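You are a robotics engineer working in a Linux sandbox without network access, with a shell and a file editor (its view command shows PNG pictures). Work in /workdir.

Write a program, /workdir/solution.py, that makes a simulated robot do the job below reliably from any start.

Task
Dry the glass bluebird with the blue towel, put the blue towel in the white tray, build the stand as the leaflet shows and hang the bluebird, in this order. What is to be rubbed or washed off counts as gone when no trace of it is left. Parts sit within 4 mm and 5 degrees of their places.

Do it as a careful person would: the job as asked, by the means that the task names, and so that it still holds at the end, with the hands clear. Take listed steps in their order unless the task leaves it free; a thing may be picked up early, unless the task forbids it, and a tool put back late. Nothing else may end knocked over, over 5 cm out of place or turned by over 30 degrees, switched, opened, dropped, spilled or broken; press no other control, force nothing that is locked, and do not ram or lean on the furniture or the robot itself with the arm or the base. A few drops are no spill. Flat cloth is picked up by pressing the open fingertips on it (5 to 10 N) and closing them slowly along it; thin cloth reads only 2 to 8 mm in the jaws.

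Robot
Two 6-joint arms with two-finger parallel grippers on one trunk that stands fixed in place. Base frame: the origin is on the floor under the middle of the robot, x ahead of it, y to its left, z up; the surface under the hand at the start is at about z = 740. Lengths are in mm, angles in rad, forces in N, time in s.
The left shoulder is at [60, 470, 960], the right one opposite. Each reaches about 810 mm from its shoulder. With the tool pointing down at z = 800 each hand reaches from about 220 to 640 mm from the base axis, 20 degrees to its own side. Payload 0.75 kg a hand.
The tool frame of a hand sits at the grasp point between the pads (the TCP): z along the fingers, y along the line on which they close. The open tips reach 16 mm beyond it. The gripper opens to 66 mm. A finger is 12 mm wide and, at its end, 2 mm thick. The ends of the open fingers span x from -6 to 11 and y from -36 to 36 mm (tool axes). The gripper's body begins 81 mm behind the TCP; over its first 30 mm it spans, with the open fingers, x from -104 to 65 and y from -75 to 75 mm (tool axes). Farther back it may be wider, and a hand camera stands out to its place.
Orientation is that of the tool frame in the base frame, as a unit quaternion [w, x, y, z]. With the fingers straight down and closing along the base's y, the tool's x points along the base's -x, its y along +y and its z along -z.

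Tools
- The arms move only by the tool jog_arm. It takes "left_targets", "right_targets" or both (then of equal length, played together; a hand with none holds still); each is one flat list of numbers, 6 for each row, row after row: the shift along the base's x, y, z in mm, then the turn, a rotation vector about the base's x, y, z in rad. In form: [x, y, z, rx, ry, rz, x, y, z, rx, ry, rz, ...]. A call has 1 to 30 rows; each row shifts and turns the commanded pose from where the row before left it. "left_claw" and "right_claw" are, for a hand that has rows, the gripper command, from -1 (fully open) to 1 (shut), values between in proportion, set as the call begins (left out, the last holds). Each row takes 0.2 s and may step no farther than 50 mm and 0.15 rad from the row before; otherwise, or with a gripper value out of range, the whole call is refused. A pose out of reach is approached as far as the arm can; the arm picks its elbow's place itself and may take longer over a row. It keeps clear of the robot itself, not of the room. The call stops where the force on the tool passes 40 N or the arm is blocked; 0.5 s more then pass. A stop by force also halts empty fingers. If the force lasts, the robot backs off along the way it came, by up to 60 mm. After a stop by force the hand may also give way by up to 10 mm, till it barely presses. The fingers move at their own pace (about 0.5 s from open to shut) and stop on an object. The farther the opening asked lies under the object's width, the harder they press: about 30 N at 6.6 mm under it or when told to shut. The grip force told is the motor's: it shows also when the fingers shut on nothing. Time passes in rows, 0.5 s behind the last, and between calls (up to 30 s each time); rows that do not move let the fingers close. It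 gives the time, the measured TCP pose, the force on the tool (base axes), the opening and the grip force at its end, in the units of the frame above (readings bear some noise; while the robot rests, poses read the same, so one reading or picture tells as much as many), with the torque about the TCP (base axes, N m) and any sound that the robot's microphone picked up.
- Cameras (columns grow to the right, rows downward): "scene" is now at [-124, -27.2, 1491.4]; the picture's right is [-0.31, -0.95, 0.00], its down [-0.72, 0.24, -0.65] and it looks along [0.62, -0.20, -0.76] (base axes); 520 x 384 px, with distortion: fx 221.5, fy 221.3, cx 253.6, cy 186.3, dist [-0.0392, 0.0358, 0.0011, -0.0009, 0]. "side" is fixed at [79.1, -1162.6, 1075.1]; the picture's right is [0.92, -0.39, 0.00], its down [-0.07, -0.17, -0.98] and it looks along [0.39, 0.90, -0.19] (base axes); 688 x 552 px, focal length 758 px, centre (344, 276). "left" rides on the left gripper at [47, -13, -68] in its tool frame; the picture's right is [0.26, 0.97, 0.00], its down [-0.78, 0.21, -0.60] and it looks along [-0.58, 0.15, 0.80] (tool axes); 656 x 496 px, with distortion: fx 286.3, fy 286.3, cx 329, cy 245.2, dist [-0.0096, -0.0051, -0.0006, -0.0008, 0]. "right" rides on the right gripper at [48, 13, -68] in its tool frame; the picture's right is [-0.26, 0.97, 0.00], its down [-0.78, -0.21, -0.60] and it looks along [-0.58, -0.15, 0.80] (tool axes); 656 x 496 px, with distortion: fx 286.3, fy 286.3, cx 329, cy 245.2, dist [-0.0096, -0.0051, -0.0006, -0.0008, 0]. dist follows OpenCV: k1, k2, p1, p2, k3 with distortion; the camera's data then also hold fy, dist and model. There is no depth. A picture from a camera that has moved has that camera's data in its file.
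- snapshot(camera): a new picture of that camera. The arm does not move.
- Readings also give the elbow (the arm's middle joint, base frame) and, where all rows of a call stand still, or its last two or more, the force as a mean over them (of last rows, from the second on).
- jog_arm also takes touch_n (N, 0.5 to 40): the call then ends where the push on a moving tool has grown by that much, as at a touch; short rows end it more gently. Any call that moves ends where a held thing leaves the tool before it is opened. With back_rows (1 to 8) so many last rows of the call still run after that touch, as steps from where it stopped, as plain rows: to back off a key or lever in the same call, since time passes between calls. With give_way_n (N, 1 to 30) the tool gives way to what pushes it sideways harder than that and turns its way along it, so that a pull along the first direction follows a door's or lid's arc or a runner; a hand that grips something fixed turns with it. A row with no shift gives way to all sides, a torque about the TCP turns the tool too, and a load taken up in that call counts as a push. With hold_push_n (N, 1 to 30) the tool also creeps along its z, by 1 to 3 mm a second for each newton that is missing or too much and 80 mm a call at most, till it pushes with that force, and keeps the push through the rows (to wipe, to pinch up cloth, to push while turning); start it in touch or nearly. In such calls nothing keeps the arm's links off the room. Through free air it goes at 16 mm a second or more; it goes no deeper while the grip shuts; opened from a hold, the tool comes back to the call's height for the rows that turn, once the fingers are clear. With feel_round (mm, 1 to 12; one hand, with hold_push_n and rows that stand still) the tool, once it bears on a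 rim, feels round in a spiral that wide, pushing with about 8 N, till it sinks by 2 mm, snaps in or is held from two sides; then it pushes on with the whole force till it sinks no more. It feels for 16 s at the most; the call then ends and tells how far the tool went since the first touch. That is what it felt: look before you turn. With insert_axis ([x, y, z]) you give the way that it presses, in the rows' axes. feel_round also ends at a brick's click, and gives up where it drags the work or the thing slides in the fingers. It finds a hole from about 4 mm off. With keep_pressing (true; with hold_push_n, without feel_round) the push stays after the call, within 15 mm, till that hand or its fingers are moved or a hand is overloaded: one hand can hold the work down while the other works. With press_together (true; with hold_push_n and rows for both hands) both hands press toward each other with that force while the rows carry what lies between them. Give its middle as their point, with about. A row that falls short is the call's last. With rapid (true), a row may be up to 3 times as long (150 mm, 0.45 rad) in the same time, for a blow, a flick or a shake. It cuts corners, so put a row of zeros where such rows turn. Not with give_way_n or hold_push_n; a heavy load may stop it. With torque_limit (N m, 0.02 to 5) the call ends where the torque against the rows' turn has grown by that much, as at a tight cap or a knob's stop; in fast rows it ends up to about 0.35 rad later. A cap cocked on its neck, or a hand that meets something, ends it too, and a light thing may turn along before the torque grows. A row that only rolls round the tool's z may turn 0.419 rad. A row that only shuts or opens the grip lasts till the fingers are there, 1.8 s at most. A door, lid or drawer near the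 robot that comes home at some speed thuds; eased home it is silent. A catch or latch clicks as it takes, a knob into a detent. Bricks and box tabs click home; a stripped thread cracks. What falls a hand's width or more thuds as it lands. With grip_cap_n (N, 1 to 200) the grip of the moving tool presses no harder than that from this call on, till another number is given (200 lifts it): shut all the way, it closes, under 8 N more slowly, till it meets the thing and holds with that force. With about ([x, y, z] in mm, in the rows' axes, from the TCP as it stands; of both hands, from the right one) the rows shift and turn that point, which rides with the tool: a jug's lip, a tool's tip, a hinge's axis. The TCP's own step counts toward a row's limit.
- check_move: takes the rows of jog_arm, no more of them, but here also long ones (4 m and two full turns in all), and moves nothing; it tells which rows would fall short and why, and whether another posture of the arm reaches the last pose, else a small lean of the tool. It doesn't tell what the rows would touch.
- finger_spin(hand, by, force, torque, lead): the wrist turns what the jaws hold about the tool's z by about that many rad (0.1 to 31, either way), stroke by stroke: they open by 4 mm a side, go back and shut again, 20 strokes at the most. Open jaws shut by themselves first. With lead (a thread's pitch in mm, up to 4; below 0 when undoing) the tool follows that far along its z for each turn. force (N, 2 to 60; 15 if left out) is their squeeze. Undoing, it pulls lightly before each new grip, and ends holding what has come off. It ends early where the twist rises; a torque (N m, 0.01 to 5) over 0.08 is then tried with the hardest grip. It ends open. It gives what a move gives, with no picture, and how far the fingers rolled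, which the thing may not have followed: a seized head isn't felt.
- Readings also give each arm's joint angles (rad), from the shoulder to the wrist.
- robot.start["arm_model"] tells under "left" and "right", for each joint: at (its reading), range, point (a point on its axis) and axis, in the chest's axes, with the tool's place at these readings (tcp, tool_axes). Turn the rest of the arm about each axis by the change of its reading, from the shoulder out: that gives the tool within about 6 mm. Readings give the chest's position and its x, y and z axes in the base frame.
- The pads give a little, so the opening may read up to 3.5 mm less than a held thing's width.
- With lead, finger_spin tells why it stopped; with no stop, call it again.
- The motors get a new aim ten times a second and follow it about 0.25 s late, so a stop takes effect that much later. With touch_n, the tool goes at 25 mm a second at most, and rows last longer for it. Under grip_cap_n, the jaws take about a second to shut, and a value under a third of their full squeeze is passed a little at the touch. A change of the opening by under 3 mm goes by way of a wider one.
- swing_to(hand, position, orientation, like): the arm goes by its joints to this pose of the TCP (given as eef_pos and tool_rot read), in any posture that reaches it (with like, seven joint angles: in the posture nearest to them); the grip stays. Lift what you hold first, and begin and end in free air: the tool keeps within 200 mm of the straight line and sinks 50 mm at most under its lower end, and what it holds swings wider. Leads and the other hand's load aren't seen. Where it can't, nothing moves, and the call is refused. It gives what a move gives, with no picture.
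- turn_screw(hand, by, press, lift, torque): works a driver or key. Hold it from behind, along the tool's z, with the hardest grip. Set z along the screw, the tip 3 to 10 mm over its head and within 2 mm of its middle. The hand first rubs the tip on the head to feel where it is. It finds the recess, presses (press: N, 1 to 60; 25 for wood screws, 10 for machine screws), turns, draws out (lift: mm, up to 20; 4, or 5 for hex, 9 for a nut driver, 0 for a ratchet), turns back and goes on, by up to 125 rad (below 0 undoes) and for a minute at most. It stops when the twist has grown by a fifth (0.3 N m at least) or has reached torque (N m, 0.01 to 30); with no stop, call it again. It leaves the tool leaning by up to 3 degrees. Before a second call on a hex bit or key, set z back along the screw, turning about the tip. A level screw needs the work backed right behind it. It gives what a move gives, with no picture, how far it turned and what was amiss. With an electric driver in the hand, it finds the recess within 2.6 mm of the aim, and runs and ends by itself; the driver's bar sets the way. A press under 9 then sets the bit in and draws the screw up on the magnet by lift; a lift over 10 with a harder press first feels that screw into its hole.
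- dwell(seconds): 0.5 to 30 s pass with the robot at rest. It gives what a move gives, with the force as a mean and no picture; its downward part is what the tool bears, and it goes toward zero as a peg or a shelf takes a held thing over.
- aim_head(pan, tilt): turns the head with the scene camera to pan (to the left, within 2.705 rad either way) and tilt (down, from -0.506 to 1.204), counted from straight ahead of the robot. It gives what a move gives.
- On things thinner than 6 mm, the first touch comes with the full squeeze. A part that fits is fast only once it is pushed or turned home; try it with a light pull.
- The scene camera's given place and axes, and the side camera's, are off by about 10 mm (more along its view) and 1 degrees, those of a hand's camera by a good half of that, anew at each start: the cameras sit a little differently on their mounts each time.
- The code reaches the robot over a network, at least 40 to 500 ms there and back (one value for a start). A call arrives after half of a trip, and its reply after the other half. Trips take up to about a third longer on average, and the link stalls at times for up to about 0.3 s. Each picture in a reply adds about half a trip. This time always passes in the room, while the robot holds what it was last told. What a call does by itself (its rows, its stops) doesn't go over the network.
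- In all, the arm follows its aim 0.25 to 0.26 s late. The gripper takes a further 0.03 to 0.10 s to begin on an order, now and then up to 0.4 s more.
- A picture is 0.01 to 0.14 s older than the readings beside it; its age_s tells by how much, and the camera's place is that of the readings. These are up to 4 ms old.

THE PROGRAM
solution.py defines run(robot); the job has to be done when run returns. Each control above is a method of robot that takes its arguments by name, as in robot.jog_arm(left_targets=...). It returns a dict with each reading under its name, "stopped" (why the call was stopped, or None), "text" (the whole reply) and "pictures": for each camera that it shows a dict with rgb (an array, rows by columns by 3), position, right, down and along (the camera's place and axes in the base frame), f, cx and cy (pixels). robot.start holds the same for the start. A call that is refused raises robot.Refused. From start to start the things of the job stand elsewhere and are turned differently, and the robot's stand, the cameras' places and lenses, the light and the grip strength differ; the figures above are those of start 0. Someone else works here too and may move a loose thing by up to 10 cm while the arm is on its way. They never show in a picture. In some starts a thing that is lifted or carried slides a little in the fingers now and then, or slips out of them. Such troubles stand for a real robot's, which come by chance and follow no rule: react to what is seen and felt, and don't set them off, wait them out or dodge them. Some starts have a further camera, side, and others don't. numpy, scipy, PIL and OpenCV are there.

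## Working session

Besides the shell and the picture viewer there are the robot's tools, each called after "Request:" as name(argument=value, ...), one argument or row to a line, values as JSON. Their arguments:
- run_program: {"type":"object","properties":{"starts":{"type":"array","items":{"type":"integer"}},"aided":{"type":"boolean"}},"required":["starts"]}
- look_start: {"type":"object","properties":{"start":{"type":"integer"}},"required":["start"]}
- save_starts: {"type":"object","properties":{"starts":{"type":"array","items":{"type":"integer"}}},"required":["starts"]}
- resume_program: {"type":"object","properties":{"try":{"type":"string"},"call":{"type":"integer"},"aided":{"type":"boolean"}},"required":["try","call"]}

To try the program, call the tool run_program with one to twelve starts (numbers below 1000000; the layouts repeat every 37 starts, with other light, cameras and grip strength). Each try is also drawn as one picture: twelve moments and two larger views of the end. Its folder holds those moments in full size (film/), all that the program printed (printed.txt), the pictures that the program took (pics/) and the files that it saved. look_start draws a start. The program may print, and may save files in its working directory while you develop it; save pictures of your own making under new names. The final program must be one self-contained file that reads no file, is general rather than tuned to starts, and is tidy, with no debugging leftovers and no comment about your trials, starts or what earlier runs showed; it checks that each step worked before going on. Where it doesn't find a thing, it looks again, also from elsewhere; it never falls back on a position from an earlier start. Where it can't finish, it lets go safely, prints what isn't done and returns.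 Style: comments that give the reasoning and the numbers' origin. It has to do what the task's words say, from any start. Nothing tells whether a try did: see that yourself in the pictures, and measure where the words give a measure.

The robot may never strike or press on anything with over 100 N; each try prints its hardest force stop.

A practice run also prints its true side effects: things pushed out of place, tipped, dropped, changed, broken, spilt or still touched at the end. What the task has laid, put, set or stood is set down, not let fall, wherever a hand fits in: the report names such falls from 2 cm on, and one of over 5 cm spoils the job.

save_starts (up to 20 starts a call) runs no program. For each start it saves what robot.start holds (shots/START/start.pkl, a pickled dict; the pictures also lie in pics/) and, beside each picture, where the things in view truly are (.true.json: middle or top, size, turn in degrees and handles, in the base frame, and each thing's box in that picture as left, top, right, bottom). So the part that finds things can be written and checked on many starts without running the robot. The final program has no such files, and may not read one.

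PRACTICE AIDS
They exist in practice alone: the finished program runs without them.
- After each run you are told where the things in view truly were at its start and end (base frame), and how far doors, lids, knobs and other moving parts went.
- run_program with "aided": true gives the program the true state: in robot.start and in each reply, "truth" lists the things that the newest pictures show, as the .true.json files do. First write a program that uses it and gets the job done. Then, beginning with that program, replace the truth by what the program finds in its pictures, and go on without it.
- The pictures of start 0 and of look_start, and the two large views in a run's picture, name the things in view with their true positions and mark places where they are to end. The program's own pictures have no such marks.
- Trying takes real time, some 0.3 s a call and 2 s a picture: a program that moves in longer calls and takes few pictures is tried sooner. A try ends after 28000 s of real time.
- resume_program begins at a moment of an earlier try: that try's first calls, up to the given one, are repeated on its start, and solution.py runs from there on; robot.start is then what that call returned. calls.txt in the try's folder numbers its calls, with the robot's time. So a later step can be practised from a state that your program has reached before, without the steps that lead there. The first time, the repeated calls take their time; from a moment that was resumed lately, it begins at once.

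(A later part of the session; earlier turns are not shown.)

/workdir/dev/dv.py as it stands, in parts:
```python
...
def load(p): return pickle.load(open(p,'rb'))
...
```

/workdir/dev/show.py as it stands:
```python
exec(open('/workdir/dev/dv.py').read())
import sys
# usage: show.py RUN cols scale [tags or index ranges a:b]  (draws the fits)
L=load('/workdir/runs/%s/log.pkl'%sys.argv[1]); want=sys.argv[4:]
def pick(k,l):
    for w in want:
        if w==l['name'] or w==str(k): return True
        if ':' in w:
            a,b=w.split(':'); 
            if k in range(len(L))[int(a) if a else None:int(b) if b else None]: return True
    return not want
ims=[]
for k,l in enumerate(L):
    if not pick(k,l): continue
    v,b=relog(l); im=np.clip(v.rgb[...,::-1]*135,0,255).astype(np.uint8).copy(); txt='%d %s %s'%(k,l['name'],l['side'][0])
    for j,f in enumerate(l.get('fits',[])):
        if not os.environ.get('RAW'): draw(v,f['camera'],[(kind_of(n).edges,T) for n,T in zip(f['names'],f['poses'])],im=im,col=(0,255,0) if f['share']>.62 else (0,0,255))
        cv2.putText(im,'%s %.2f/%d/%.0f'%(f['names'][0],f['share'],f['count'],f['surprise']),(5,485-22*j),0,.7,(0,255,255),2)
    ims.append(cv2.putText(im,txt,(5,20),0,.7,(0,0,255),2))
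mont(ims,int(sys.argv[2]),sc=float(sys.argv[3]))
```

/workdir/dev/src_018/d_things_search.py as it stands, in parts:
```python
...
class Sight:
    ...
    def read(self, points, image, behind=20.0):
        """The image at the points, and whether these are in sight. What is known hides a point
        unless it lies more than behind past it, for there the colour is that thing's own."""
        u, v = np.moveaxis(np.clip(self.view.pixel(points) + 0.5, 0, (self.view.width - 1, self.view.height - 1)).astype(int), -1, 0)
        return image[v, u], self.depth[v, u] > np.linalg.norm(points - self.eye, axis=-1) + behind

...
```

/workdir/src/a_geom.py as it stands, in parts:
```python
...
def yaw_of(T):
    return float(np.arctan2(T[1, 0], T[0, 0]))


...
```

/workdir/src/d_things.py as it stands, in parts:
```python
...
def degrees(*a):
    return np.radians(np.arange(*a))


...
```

```bash
cd /workdir && ls runs/018_start134 | head -20; for r in 134 64; do grep -n -B8 -A14 "bird slipped" runs/018_start$r/trace.txt | cut -c1-170 | head -34; done; sed -n '/mount second/,$p' runs/019_start113/trace.txt | grep -v 'line miss' | cut -c1-170 | sed -n 12,75p
```

```text
calls.pkl
calls.txt
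film
film.png
log.pkl
pics
printed.txt
solution.py
trace.txt
368-  903 101     fit bird 0.98/225/2 d0.0/0.0
369-  905 102     fit bird 0.97/221/1 d0.0/0.0
370-  914 102     line miss [-2.7  1.6 -3.3] F [ 8. -2. -7.] gap 41.4
371-  916 102     line miss [-4.2  1.2 -4.3] F [ 5. -1. -6.] gap 41.4
372-  916 102     check_hold L
373-  916 103       NOFIT bird 0.28/205/17 d1.5/3.0
374-  916 103   best_goal L G6:0.0 -> (303,137,873;-83) 0s
375-  934 103   REPLY clock: 933.7 left_eef_pos: [238.6, 84.6, 919.4] left_tool_rot: [0.339, -0.22, 0.911, -0.081] left_wrist_force: [-0.5, -2.3, -6.1] left_wrist_torque:
376:  934 103   TROUBLE the bird slipped out of the left hand
377-  934 103 recover
378-  934 103 mount bird
379-  934 103   locate bird
380-  939 104     fit bird 0.77/199/0 d1.4/2.4
381-  939 104   locate bird
382-  945 105     NOFIT bird 0.45/246/13 d5.7/0.0
383-  945 105     NOFIT bird 0.49/246/0 d0.8/0.0
384-  945 105     NOFIT bird 0.48/246/12 d5.7/0.0
385-  951 106     NOFIT bird 0.34/489/14 d5.0/0.0
386-  951 106     fit bird 0.75/181/33 d3.4/1.4
387-  951 106   relay bird . -> <G88:7.4,.> 1s
388-  951 106   TROUBLE no hand can get a fitting hold of the bird
389-  951 106 recover
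390-  951 106 mount bird
304-  629  83     fit bird 0.98/230/1 d0.0/0.0
305-  630  84     fit bird 0.97/229/0 d0.0/0.0
306-  635  84     line miss [-1.2  0.6 -5.6] F [ 5. -2. -8.] gap 44.6
307-  638  84     line miss [-1.3  0.4 -5.5] F [ 7. -4. -8.] gap 44.5
308-  638  84     check_hold L
309-  638  85       fit bird 0.96/215/3 d0.6/1.0
310-  638  85   best_goal L G6:0.0 -> (405,-17,873;-94) 0s
311-  645  85   REPLY clock: 644.7 left_eef_pos: [509.3, 162.2, 927.7] left_tool_rot: [0.305, -0.077, 0.937, 0.154] left_wrist_force: [-9.6, 11.7, -1.3] left_wrist_torque
312:  645  85   TROUBLE the bird slipped out of the left hand
313-  645  85 recover
314-  645  85 mount bird
315-  645  85   locate bird
316-  650  86     fit bird 0.96/239/0 d1.2/0.9
317-  650  86   locate bird
318-  655  87     NOFIT bird 0.99/225/1 d0.9/0.0
319-  655  87     NOFIT bird 0.99/225/0 d3.2/1.1
320-  655  87     fit bird 0.99/225/1 d0.9/0.0
321-  655  87   relay bird . -> <G22:7.2,.> 0s
322-  655  87   TROUBLE no hand can get a fitting hold of the bird
323-  655  87 recover
324-  655  87 mount bird
325-  655  87   locate bird
326-  659  88     fit bird 0.97/242/0 d0.2/0.0
  500  55     check_hold R
  500  56       fit second upright 0.88/26/1 d4.4/2.9
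  500  56   best_goal R G24:0.0 -> (306,-79,744;-51) 0s
  500  56   insert R . 30.00 . 140
  505  56     DROP second upright (434,-98,920;-64)
  507  56     REPLY clock: 507.1 left_eef_pos: [304.6, 397.8, 1048.4] left_tool_rot: [0.016, 0.011, 1.0, 0.003] left_wrist_force: [1.3, -0.3, 1.1] left_mean force: [1.23,
  508  56     TROUBLE the second upright slipped out of the right hand
  508  56 recover
  508  56 mount second upright
  508  56   locate second upright
  518  58     fit second upright 0.99/176/6 d16.6/8.7
  518  58   locate second upright
  523  59     NOFIT second upright 0.90/111/0 d3.4/1.8
  523  59     fit second upright 0.90/117/4 d4.7/0.9
  523  59   choose second upright <3.48,R,25> at [ -4.9  -0.  114.9] way [ 1.   0.  -0.3] close [0. 1. 0.] slant 0.00
  523  59   take R second upright 25
  529  60     NOFIT second upright 0.84/62/9 d3.2/1.1
  529  60     NOFIT second upright 0.61/61/0 d7.6/2.2
  529  60     fit second upright 0.97/61/0 d5.4/1.8
  532  61     NOFIT second upright 0.83/47/0 d0.6/0.2
  532  61     NOFIT second upright 0.53/59/0 d5.6/2.9
  532  61     fit second upright 0.98/49/4 d14.6/4.6
  532  61     TROUBLE the second upright has been moved
  532  61 recover
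  537  61 mount second upright
  537  61   locate second upright
  541  62     NOFIT second upright 0.87/108/2 d13.0/0.9
  541  62     fit second upright 0.83/107/1 d0.3/0.1
  541  62   choose second upright <4.26,R,738> at [-14.2  -3.8 101.6] way [ 0.9  0.2 -0.3] close [ 0.3 -1.   0. ] slant 0.00
  541  62   take R second upright 738
  547  63     NOFIT second upright 0.99/74/1 d0.3/0.4
  547  63     NOFIT second upright 0.69/67/0 d19.7/2.0
  547  63     fit second upright 0.99/74/1 d0.3/0.4
  550  64     NOFIT second upright 0.94/72/0 d0.2/0.1
  550  64     NOFIT second upright 0.65/69/0 d20.1/2.6
  550  64     fit second upright 0.94/72/0 d0.2/0.1
  558  65     fit second upright 0.94/72/0 d0.1/0.1
  564  65     TRUE [482.0, -227.0, 762.0] yaw 20.0 tilt 101 BELIEF [ 474.1 -206.   766.3] up [-0.98, 0.03, 0.2] open 26
  570  65     REPLY clock: 569.5 left_eef_pos: [304.6, 398.2, 1048.7] left_tool_rot: [0.017, 0.01, 1.0, 0.002] left_wrist_force: [0.0, -0.1, -0.5] left_wrist_torque: [0.0
  570  65     TROUBLE the second upright slipped out of the right hand
  570  65 recover
  576  65 mount second upright
  576  65   locate second upright
  590  67     fit second upright 0.82/188/4 d10.3/10.2
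  590  67   locate second upright
  596  68     NOFIT second upright 0.82/109/2 d0.8/0.5
  596  68     fit second upright 0.94/72/0 d9.4/0.3
  596  68   choose second upright <5.18,R,348> at [-12.5  -0.  143.5] way [ 1.  0. -0.] close [0. 1. 0.] slant 0.00
  596  68   take R second upright 348
  601  69     NOFIT second upright 0.42/65/1 d0.8/0.2
  601  69     NOFIT second upright 0.50/48/0 d0.1/1.4
  601  69     fit second upright 0.65/63/4 d17.6/3.7
  601  69     TROUBLE the second upright has been moved
  601  69 recover
  605  69 mount second upright
  605  69   locate second upright
  611  70     NOFIT second upright 0.36/67/3 d0.7/0.1
  611  70     fit second upright 0.94/78/0 d2.5/0.6
  611  70   choose second upright <6.70,R,823> at [-14.2  -3.8 141.6] way [ 0.9  0.2 -0.3] close [ 0.3 -1.   0. ] slant 0.00
  611  70   take R second upright 823
  622  71     fit second upright 0.79/56/0 d6.0/1.7
  626  72     NOFIT second upright 0.53/68/0 d0.9/0.8
  626  72     NOFIT second upright 0.48/61/0 d0.2/0.1
  626  72     TROUBLE the second upright is not where it was
```

```bash
cd /workdir && grep upright /tmp/grips.txt | grep -E '^019|017_start78' | cut -c1-170; grep -E 'TRUE' runs/019_*/trace.txt | grep -E 'tilt (9|10|8|7)' | grep -E 'open (26|16|2[0-9]|3[0-9])' | sed 's/runs.//; s/.trace.txt//' | cut -c1-170 | grep -v 'open 28\|open 31\|open 21'; sed -n 1,92p src/d_models.py | grep -n -i -A6 'rod'| head -30
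```

```text
017_start78|first upright|9.3|ok| at [ 3. -1.7 116. ] way [-0.8 0.4 -0.5] close [-0.5 -0.9 0. ] slant 0.00
017_start78|second upright|9.2| the second upright slipped out of the right hand| at [ 3.3 -0.9 116. ] way [-0.8 0.2 -0.5] close [-0.3 -1. 0. ] slant 0.00
017_start78|second upright|8.9|ok| at [ 3.3 -0.9 116. ] way [-0.8 0.2 -0.5] close [-0.3 -1. 0. ] slant 0.00
019_start113|first upright|9.1|drop| at [ 3. -1.7 116. ] way [-0.8 0.4 -0.5] close [-0.5 -0.9 0. ] slant 0.00
019_start113|first upright|9.0|ok| at [-11.9 -3.2 68.2] way [ 0.9 0.2 -0.3] close [-0.3 1. 0. ] slant 0.00
019_start113|second upright|9.3|drop| at [ 6. -3.5 110. ] way [-0.8 0.4 -0.5] close [0.5 0.9 0. ] slant 0.00
019_start113|second upright|None| the second upright has been moved| at [ -4.9 -0. 114.9] way [ 1. 0. -0.3] close [0. 1. 0.] slant 0.00
019_start113|second upright|8.3| the second upright slipped out of the right hand| at [-14.2 -3.8 101.6] way [ 0.9 0.2 -0.3] close [ 0.3 -1. 0. ] slant 0.00
019_start113|second upright|None| the second upright has been moved| at [-12.5 -0. 143.5] way [ 1. 0. -0.] close [0. 1. 0.] slant 0.00
019_start113|second upright|None| the second upright is not where it was| at [-14.2 -3.8 141.6] way [ 0.9 0.2 -0.3] close [ 0.3 -1. 0. ] slant 0.00
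019_start113|second upright|None| the second upright is not where it was| at [-12.5 0. 136.5] way [ 1. 0. -0.] close [-0. -1. 0.] slant 0.00
019_start113|second upright|None| the second upright has been moved| at [-11.9 -3.2 148.2] way [ 0.9 0.2 -0.3] close [-0.3 1. 0. ] slant 0.00
019_start113|second upright|6.5| there is no free place for the second upright| at [-12.5 0. 56.5] way [ 1. 0. -0.] close [-0. -1. 0.] slant 0.00
019_start119|first upright|9.1|drop| at [ 3. -1.7 116. ] way [-0.8 0.4 -0.5] close [-0.5 -0.9 0. ] slant 0.00
019_start119|first upright|11.4|ok| at [ -4.7 -1.3 114.9] way [ 0.9 0.2 -0.3] close [-0.3 1. 0. ] slant 0.00
019_start119|second upright|9.0|drop| at [ 6. -3.5 110. ] way [-0.8 0.4 -0.5] close [0.5 0.9 0. ] slant 0.00
019_start119|second upright|9.1| the second upright slipped out of the right hand| at [-14.7 0. 176.6] way [ 0.9 0. -0.3] close [-0. -1. 0.] slant 0.00
019_start119|second upright|None| the right arm was stopped: stopped in row 6 (righ| at [-14.4 -2.6 141.8] way [ 0.9 0.2 -0.3] close [ 0.1 -0.9 -0.3] slant 0.35
019_start119|second upright|11.7| the second upright and the base could not be seen| at [-11.7 -4.4 148. ] way [ 0.9 0.2 -0.3] close [-0.1 0.9 0.3] slant 0.35
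019_start48|first upright|9.1|drop| at [ 3.3 -0.9 116. ] way [-0.8 0.2 -0.5] close [-0.3 -1. 0. ] slant 0.00
019_start48|first upright|9.0|ok| at [-11.9 3.2 108.2] way [ 0.9 -0.2 -0.3] close [0.3 1. 0. ] slant 0.00
019_start48|second upright|8.4|drop| at [ -0. -3.4 116. ] way [ 0. 0.9 -0.5] close [-1. 0. 0.] slant 0.00
019_start48|second upright|9.0|ok| at [-11.9 3.2 68.2] way [ 0.9 -0.2 -0.3] close [0.3 1. 0. ] slant 0.00
019_start64|first upright|9.2|drop| at [ 3. -1.7 116. ] way [-0.8 0.4 -0.5] close [-0.5 -0.9 0. ] slant 0.00
019_start64|first upright|9.2|ok| at [ -4.9 -0. 114.9] way [ 1. 0. -0.3] close [0. 1. 0.] slant 0.00
019_start64|second upright|9.7|drop| at [ 3. -1.7 116. ] way [-0.8 0.4 -0.5] close [-0.5 -0.9 0. ] slant 0.00
019_start64|second upright|9.6|ok| at [ -6.5 1.7 108.2] way [ 0.9 -0.2 -0.3] close [-0.3 -1. 0. ] slant 0.00
019_start73|first upright|9.0|drop| at [ 2.4 -2.4 116. ] way [-0.6 0.6 -0.5] close [-0.7 -0.7 0. ] slant 0.00
019_start73|first upright|9.0| the first upright slipped out of the right hand| at [-12.5 -0. 178.5] way [ 1. 0. -0.] close [0. 1. 0.] slant 0.00
019_start73|first upright|None| the first upright has been moved| at [-12.5 -0. 143.5] way [ 1. 0. -0.] close [0. 1. 0.] slant 0.00
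019_start73|first upright|9.2|ok| at [-12.3 -0. 108.2] way [ 0.9 0. -0.3] close [0. 1. 0.] slant 0.00
019_start73|second upright|9.2|drop| at [ 5.8 -3.4 111.8] way [-0.6 0.4 -0.7] close [0.5 0.9 0. ] slant 0.00
019_start73|second upright|9.1|ok| at [-10.7 6.2 183.2] way [ 0.8 -0.5 -0.3] close [0.5 0.9 0. ] slant 0.00
019_start113:  408  43     TRUE [434.0, -157.0, 765.0] yaw 105.0 tilt 90 BELIEF [ 433.8 -153.5  763.2] up [-1.0, -0.01, -0.01] open 26
019_start113:  564  65     TRUE [482.0, -227.0, 762.0] yaw 20.0 tilt 101 BELIEF [ 474.1 -206.   766.3] up [-0.98, 0.03, 0.2] open 26
019_start113:  692  80     TRUE [480.0, -224.0, 761.0] yaw 29.0 tilt 100 BELIEF [ 468.7 -204.4  744.7] up [-1.0, -0.0, 0.0] open 26
019_start119:  394  46     TRUE [375.0, -211.0, 763.0] yaw -98.0 tilt 82 BELIEF [ 373.6 -208.6  763.6] up [-0.99, 0.01, 0.15] open 26
019_start119:  524  66     TRUE [388.0, -192.0, 745.0] yaw 97.0 tilt 90 BELIEF [ 389.3 -190.3  744.7] up [-1.0, -0.0, -0.0] open 26
019_start119:  597  76     TRUE [404.0, -191.0, 745.0] yaw -66.0 tilt 90 BELIEF [ 405.4 -190.1  744.7] up [-1.0, 0.0, 0.0] open 30
019_start48:  543  54     TRUE [543.0, 42.0, 745.0] yaw 149.0 tilt 90 BELIEF [544.9  39.6 744.7] up [-1.0, 0.0, -0.0] open 16
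019_start48:  656  72     TRUE [416.0, -8.0, 767.0] yaw -30.0 tilt 91 BELIEF [416.9  -9.6 766.6] up [-1.0, 0.0, -0.02] open 26
019_start64:  433  47     TRUE [547.0, -213.0, 777.0] yaw -78.0 tilt 97 BELIEF [ 547.9 -213.   774.7] up [-1.0, 0.01, -0.1] open 26
019_start64:  554  65     TRUE [324.0, 33.0, 760.0] yaw -154.0 tilt 101 BELIEF [331.5  26.5 764.9] up [-0.99, 0.01, -0.12] open 26
019_start73:  502  53     TRUE [485.0, -224.0, 745.0] yaw 96.0 tilt 90 BELIEF [ 479.8 -225.1  744.7] up [-1.0, 0.0, -0.0] open 26
019_start73:  566  63     TRUE [473.0, -237.0, 745.0] yaw -87.0 tilt 90 BELIEF [ 468.6 -237.1  744.7] up [-1.0, 0.0, 0.0] open 16
019_start73:  706  84     TRUE [484.0, -172.0, 765.0] yaw -160.0 tilt 90 BELIEF [ 478.7 -173.1  765.4] up [-1.0, 0.05, 0.0] open 26
34:ROD_LENGTH, ROD_SHOULDER = 206.0, 186.5
35:ROD = [Cylinder((0, 0, 30), (0, 0, 0), 4.4, YELLOW, 2.0, rim=True),
36:       Cylinder((0, 0, 30), (0, 0, ROD_SHOULDER), 4.4, YELLOW, 5.0, rim=True),
37:       Cylinder((0, 0, ROD_SHOULDER), (0, 0, 203.5), 2.55, YELLOW, 2.0),
38:       Cylinder((0, 0, 203.5), (0, 0, ROD_LENGTH), 2.55, YELLOW, 1.0, tip=1.2, rim=True)]
39-
40-# Their holder: origin under the first hole, x along it. The third hole is empty.
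41-HOLDER_TOP, HOLDER_FLOOR, HOLDER_HOLES = 36.5, 4.0, (0.0, 50.0)
42-HOLDER = [cuboid((-18.5, -15.7, 0), (125.5, 15.7, HOLDER_TOP), WARM, 5.0, [(2, 0)]), circle((106, 0, HOLDER_TOP), 3.7, HOLE, n=10)]
43-
44-# The bar: origin in its middle, x along it, the holes along z. It is the same either way up.
```

```bash
cd /workdir && cat dev/dv.py | head -40; sed -n '/take R second upright/,$p' runs/019_start119/trace.txt | grep -n -A30 -m1 'at \[-14.4' | cut -c1-330; grep -n -A8 '^TRAY' src/d_models.py
```

```text
import sys,os,pickle,glob
_src=''.join(open(f).read() for f in sorted(glob.glob('/workdir/src/*.py')))
exec(compile(_src,'SRC','exec'))
np.set_printoptions(precision=2,suppress=True,linewidth=170)
def draw(view,camera,things,sc=1,crop=None,im=None,col=(0,0,255)):
    if im is None:
        im=np.clip(view.rgb[...,::-1]*130,0,255).astype(np.uint8)
        im=cv2.resize(im,None,fx=sc,fy=sc,interpolation=cv2.INTER_CUBIC)
    for k,(m,T) in enumerate(things):
        rows=visible_outline(view,camera,things,k)
        for u in view.pixel(at(T,rows[:,:3]),camera):
            cv2.circle(im,(int(((u[0]+.5)*sc-.5)*16),int(((u[1]+.5)*sc-.5)*16)),12,col,-1,cv2.LINE_AA,4)
    if crop is not None: im=im[int(crop[1]*sc):int(crop[3]*sc),int(crop[0]*sc):int(crop[2]*sc)]
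    return im
def mont(ims,cols,name='/workdir/dev/m.png',sc=1):
    H=max(i.shape[0] for i in ims); W=max(i.shape[1] for i in ims)
    out=np.zeros(((len(ims)+cols-1)//cols*H,cols*W,3),np.uint8)
    for k,i in enumerate(ims): out[k//cols*H:k//cols*H+i.shape[0],k%cols*W:k%cols*W+i.shape[1]]=i if i.ndim==3 else i[...,None]
    if sc!=1: out=cv2.resize(out,None,fx=sc,fy=sc,interpolation=cv2.INTER_AREA)
    cv2.imwrite(name,out)
def load(p): return pickle.load(open(p,'rb'))
def read_pose(last,h):
    w,x,y,z=last[h+'_tool_rot']; return pose(last[h+'_eef_pos'],Rotation.from_quat([x,y,z,w]).as_matrix())
def read_q(last,h):
    s=-1 if h=='left' else 1
    return np.delete(last[h+'_joint angles'],2)*vec(s,1,1,s,1,s)
from scipy.spatial import cKDTree
def dimfit(scene,x,spread,reaches,extra=None):
    "like Fit, but the model's own shape may depend on x"
    first=np.array(x,float); x=first.copy(); spread=np.asarray(spread,float)
    for reach in reaches:
        found=[]; S0=scene(x)
        for v,(view,camera,things) in enumerate(S0):
            for k,(m,T) in enumerate(things):
                rows=visible_outline(view,camera,things,k)
                if len(rows): found.append((v,k,rows[:,:3],at(inv(T),camera[:3,3]))+find_edges(view,camera,T,rows,reach))
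        def misses(y,shape):
            s=scene(y); out=[]
            for v,k,pts,eye,e,n,_ in found:
                if shape:
43:  550  70   choose second upright <7.79,R,826> at [-14.4  -2.6 141.8] way [ 0.9  0.2 -0.3] close [ 0.1 -0.9 -0.3] slant 0.35
44-  550  70   take R second upright 826
45-  556  71     NOFIT second upright 1.00/68/0 d0.3/0.0
46-  556  71     NOFIT second upright 0.86/63/0 d11.5/1.7
47-  556  71     fit second upright 1.00/68/0 d0.3/0.0
48-  559  72     NOFIT second upright 1.00/63/0 d0.1/0.0
49-  559  72     NOFIT second upright 1.00/63/0 d7.0/1.2
50-  559  72     fit second upright 1.00/63/0 d0.1/0.0
51-  565  72     REPLY clock: 564.8 left_eef_pos: [299.0, 396.8, 1050.9] left_tool_rot: [0.008, 0.016, 1.0, -0.019] left_wrist_force: [0.6, -0.2, 0.1] left_wrist_torque: [-0.02, 0.01, -0.01] left_finger_gap: 35.7 left_grasp_force: 0.0 left_joint angles: [0.271, -0.377, 0.0, 1.983, 0.035, 1.511, 0.237] left_elbow: [7.1, 48
52-  565  72     TROUBLE the right arm was stopped: stopped in row 6 (right hand): the force on the tool passed its limit at 40 N (the readings are from after the stop); the commanded pose is now the measured one
53-  565  72 recover
54-  568  72 mount second upright
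55-  568  72   locate second upright
56-  574  73     NOFIT second upright 0.90/113/0 d0.9/0.2
57-  574  73     fit second upright 0.89/114/1 d0.2/0.0
58-  574  73   choose second upright <8.05,R,820> at [-11.7  -4.4 148. ] way [ 0.9  0.2 -0.3] close [-0.1  0.9  0.3] slant 0.35
59-  574  73   relay second upright . -> <G150:7.4,.> 2s
60-  574  73   choose second upright <14.59,R,198> at [-12.3  -0.   51.8] way [0.9 0.  0.3] close [-0. -1.  0.] slant 0.00
61-  574  73   take R second upright 820
62-  588  74     fit second upright 0.97/78/1 d0.3/0.0
63-  590  75     fit second upright 1.00/75/0 d0.0/0.0
64-  594  76     fit second upright 0.96/74/1 d0.1/0.0
65-  597  76     TRUE [404.0, -191.0, 745.0] yaw -66.0 tilt 90 BELIEF [ 405.4 -190.1  744.7] up [-1.0, 0.0, 0.0] open 30
66-  606  76     line miss [-2.1 -1.9 -3.9] F [  6.   7. -12.] gap 11.7
67-  608  76     line miss [-2.5 -2.9 -3.8] F [  2.   2. -10.] gap 11.7
68-  608  76     check_hold R
69-  608  77       fit second upright 0.63/67/2 d6.9/9.1
70-  608  77   best_goal R G24:0.0 -> (282,-48,744;78) 0s
71-  608  77   insert R . 30.00 . 140
72-  614  77     check_hold R
73-  614  78       NOFIT second upright 0.06/68/1 d3.2/1.0
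85:TRAY_HALF, TRAY_TOP = vec(95.6, 83.0), 22.0
86:TRAY = [Mark([(*(np.sign(heading(a + np.pi / 4)[:2]) * (TRAY_HALF - 15) + 15 * heading(a + b)[:2]), TRAY_TOP)
87-              for a in np.arange(4) * np.pi / 2 for b in np.linspace(0, np.pi / 2, 4)], EZ, BRIGHT, 8.0)]
88-
89-# The leaflet: a sheet of 420 x 300 mm that leans back; origin under its front edge, x along that.
90-LEAFLET_HALF, LEAFLET_TOP = 210.5, vec(0, 148, 267)
91-LEAFLET_SHEET = np.array([vec(-LEAFLET_HALF, 0, 4), vec(LEAFLET_HALF, 0, 4), LEAFLET_TOP + LEAFLET_HALF * EX, LEAFLET_TOP - LEAFLET_HALF * EX])
92-LEAFLET = [Mark(LEAFLET_SHEET, unit(np.cross(EX, LEAFLET_TOP)), BRIGHT, 14.0)]
```

```bash
cd /workdir && cat > /tmp/a.py <<'EOF'
exec(open('dev/dv.py').read())
L=load('runs/019_start119/log.pkl')
for i in (20,69,70,71,72,75):
    e=L[i]; t=e.get('truth',[]); t=t.get('things',[]) if isinstance(t,dict) else t
    T=e['value']['tray']
    print(i,e['clock'],'belief tray',T[:3,3],np.degrees(yaw_of(T)),[ (x['name'],x.get('centre'),x.get('yaw'),x.get('size')) for x in t if 'tray' in x['name']])
EOF
python3 /tmp/a.py; python3 dev/show.py 019_start119 3 0.8 70 71 75
```

```text
20 183.7 belief tray [ 376.88 -304.26  740.1 ] -63.89535768989072 [('white tray', [378.0, -306.0, 752.0], 116.0, [190.0, 165.0, 24.0])]
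69 550.4 belief tray [ 378.01 -304.35  740.11] -64.07043488629155 [('white tray', [374.0, -317.0, 752.0], 115.0, [190.0, 165.0, 24.0])]
70 556.5 belief tray [ 378.02 -304.35  740.11] -64.0686920273433 [('white tray', [374.0, -317.0, 752.0], 115.0, [190.0, 165.0, 24.0])]
71 558.7 belief tray [ 378.01 -304.34  740.11] -64.07103743407632 [('white tray', [376.0, -316.0, 752.0], 115.0, [190.0, 165.0, 24.0])]
72 573.9 belief tray [ 378.01 -304.34  740.11] -64.07115639430168 [('white tray', [388.0, -310.0, 752.0], 114.0, [190.0, 165.0, 24.0])]
75 594.2 belief tray [ 378.15 -304.36  740.11] -64.05846808184431 [('white tray', [397.0, -305.0, 752.0], 114.0, [190.0, 165.0, 24.0])]
```

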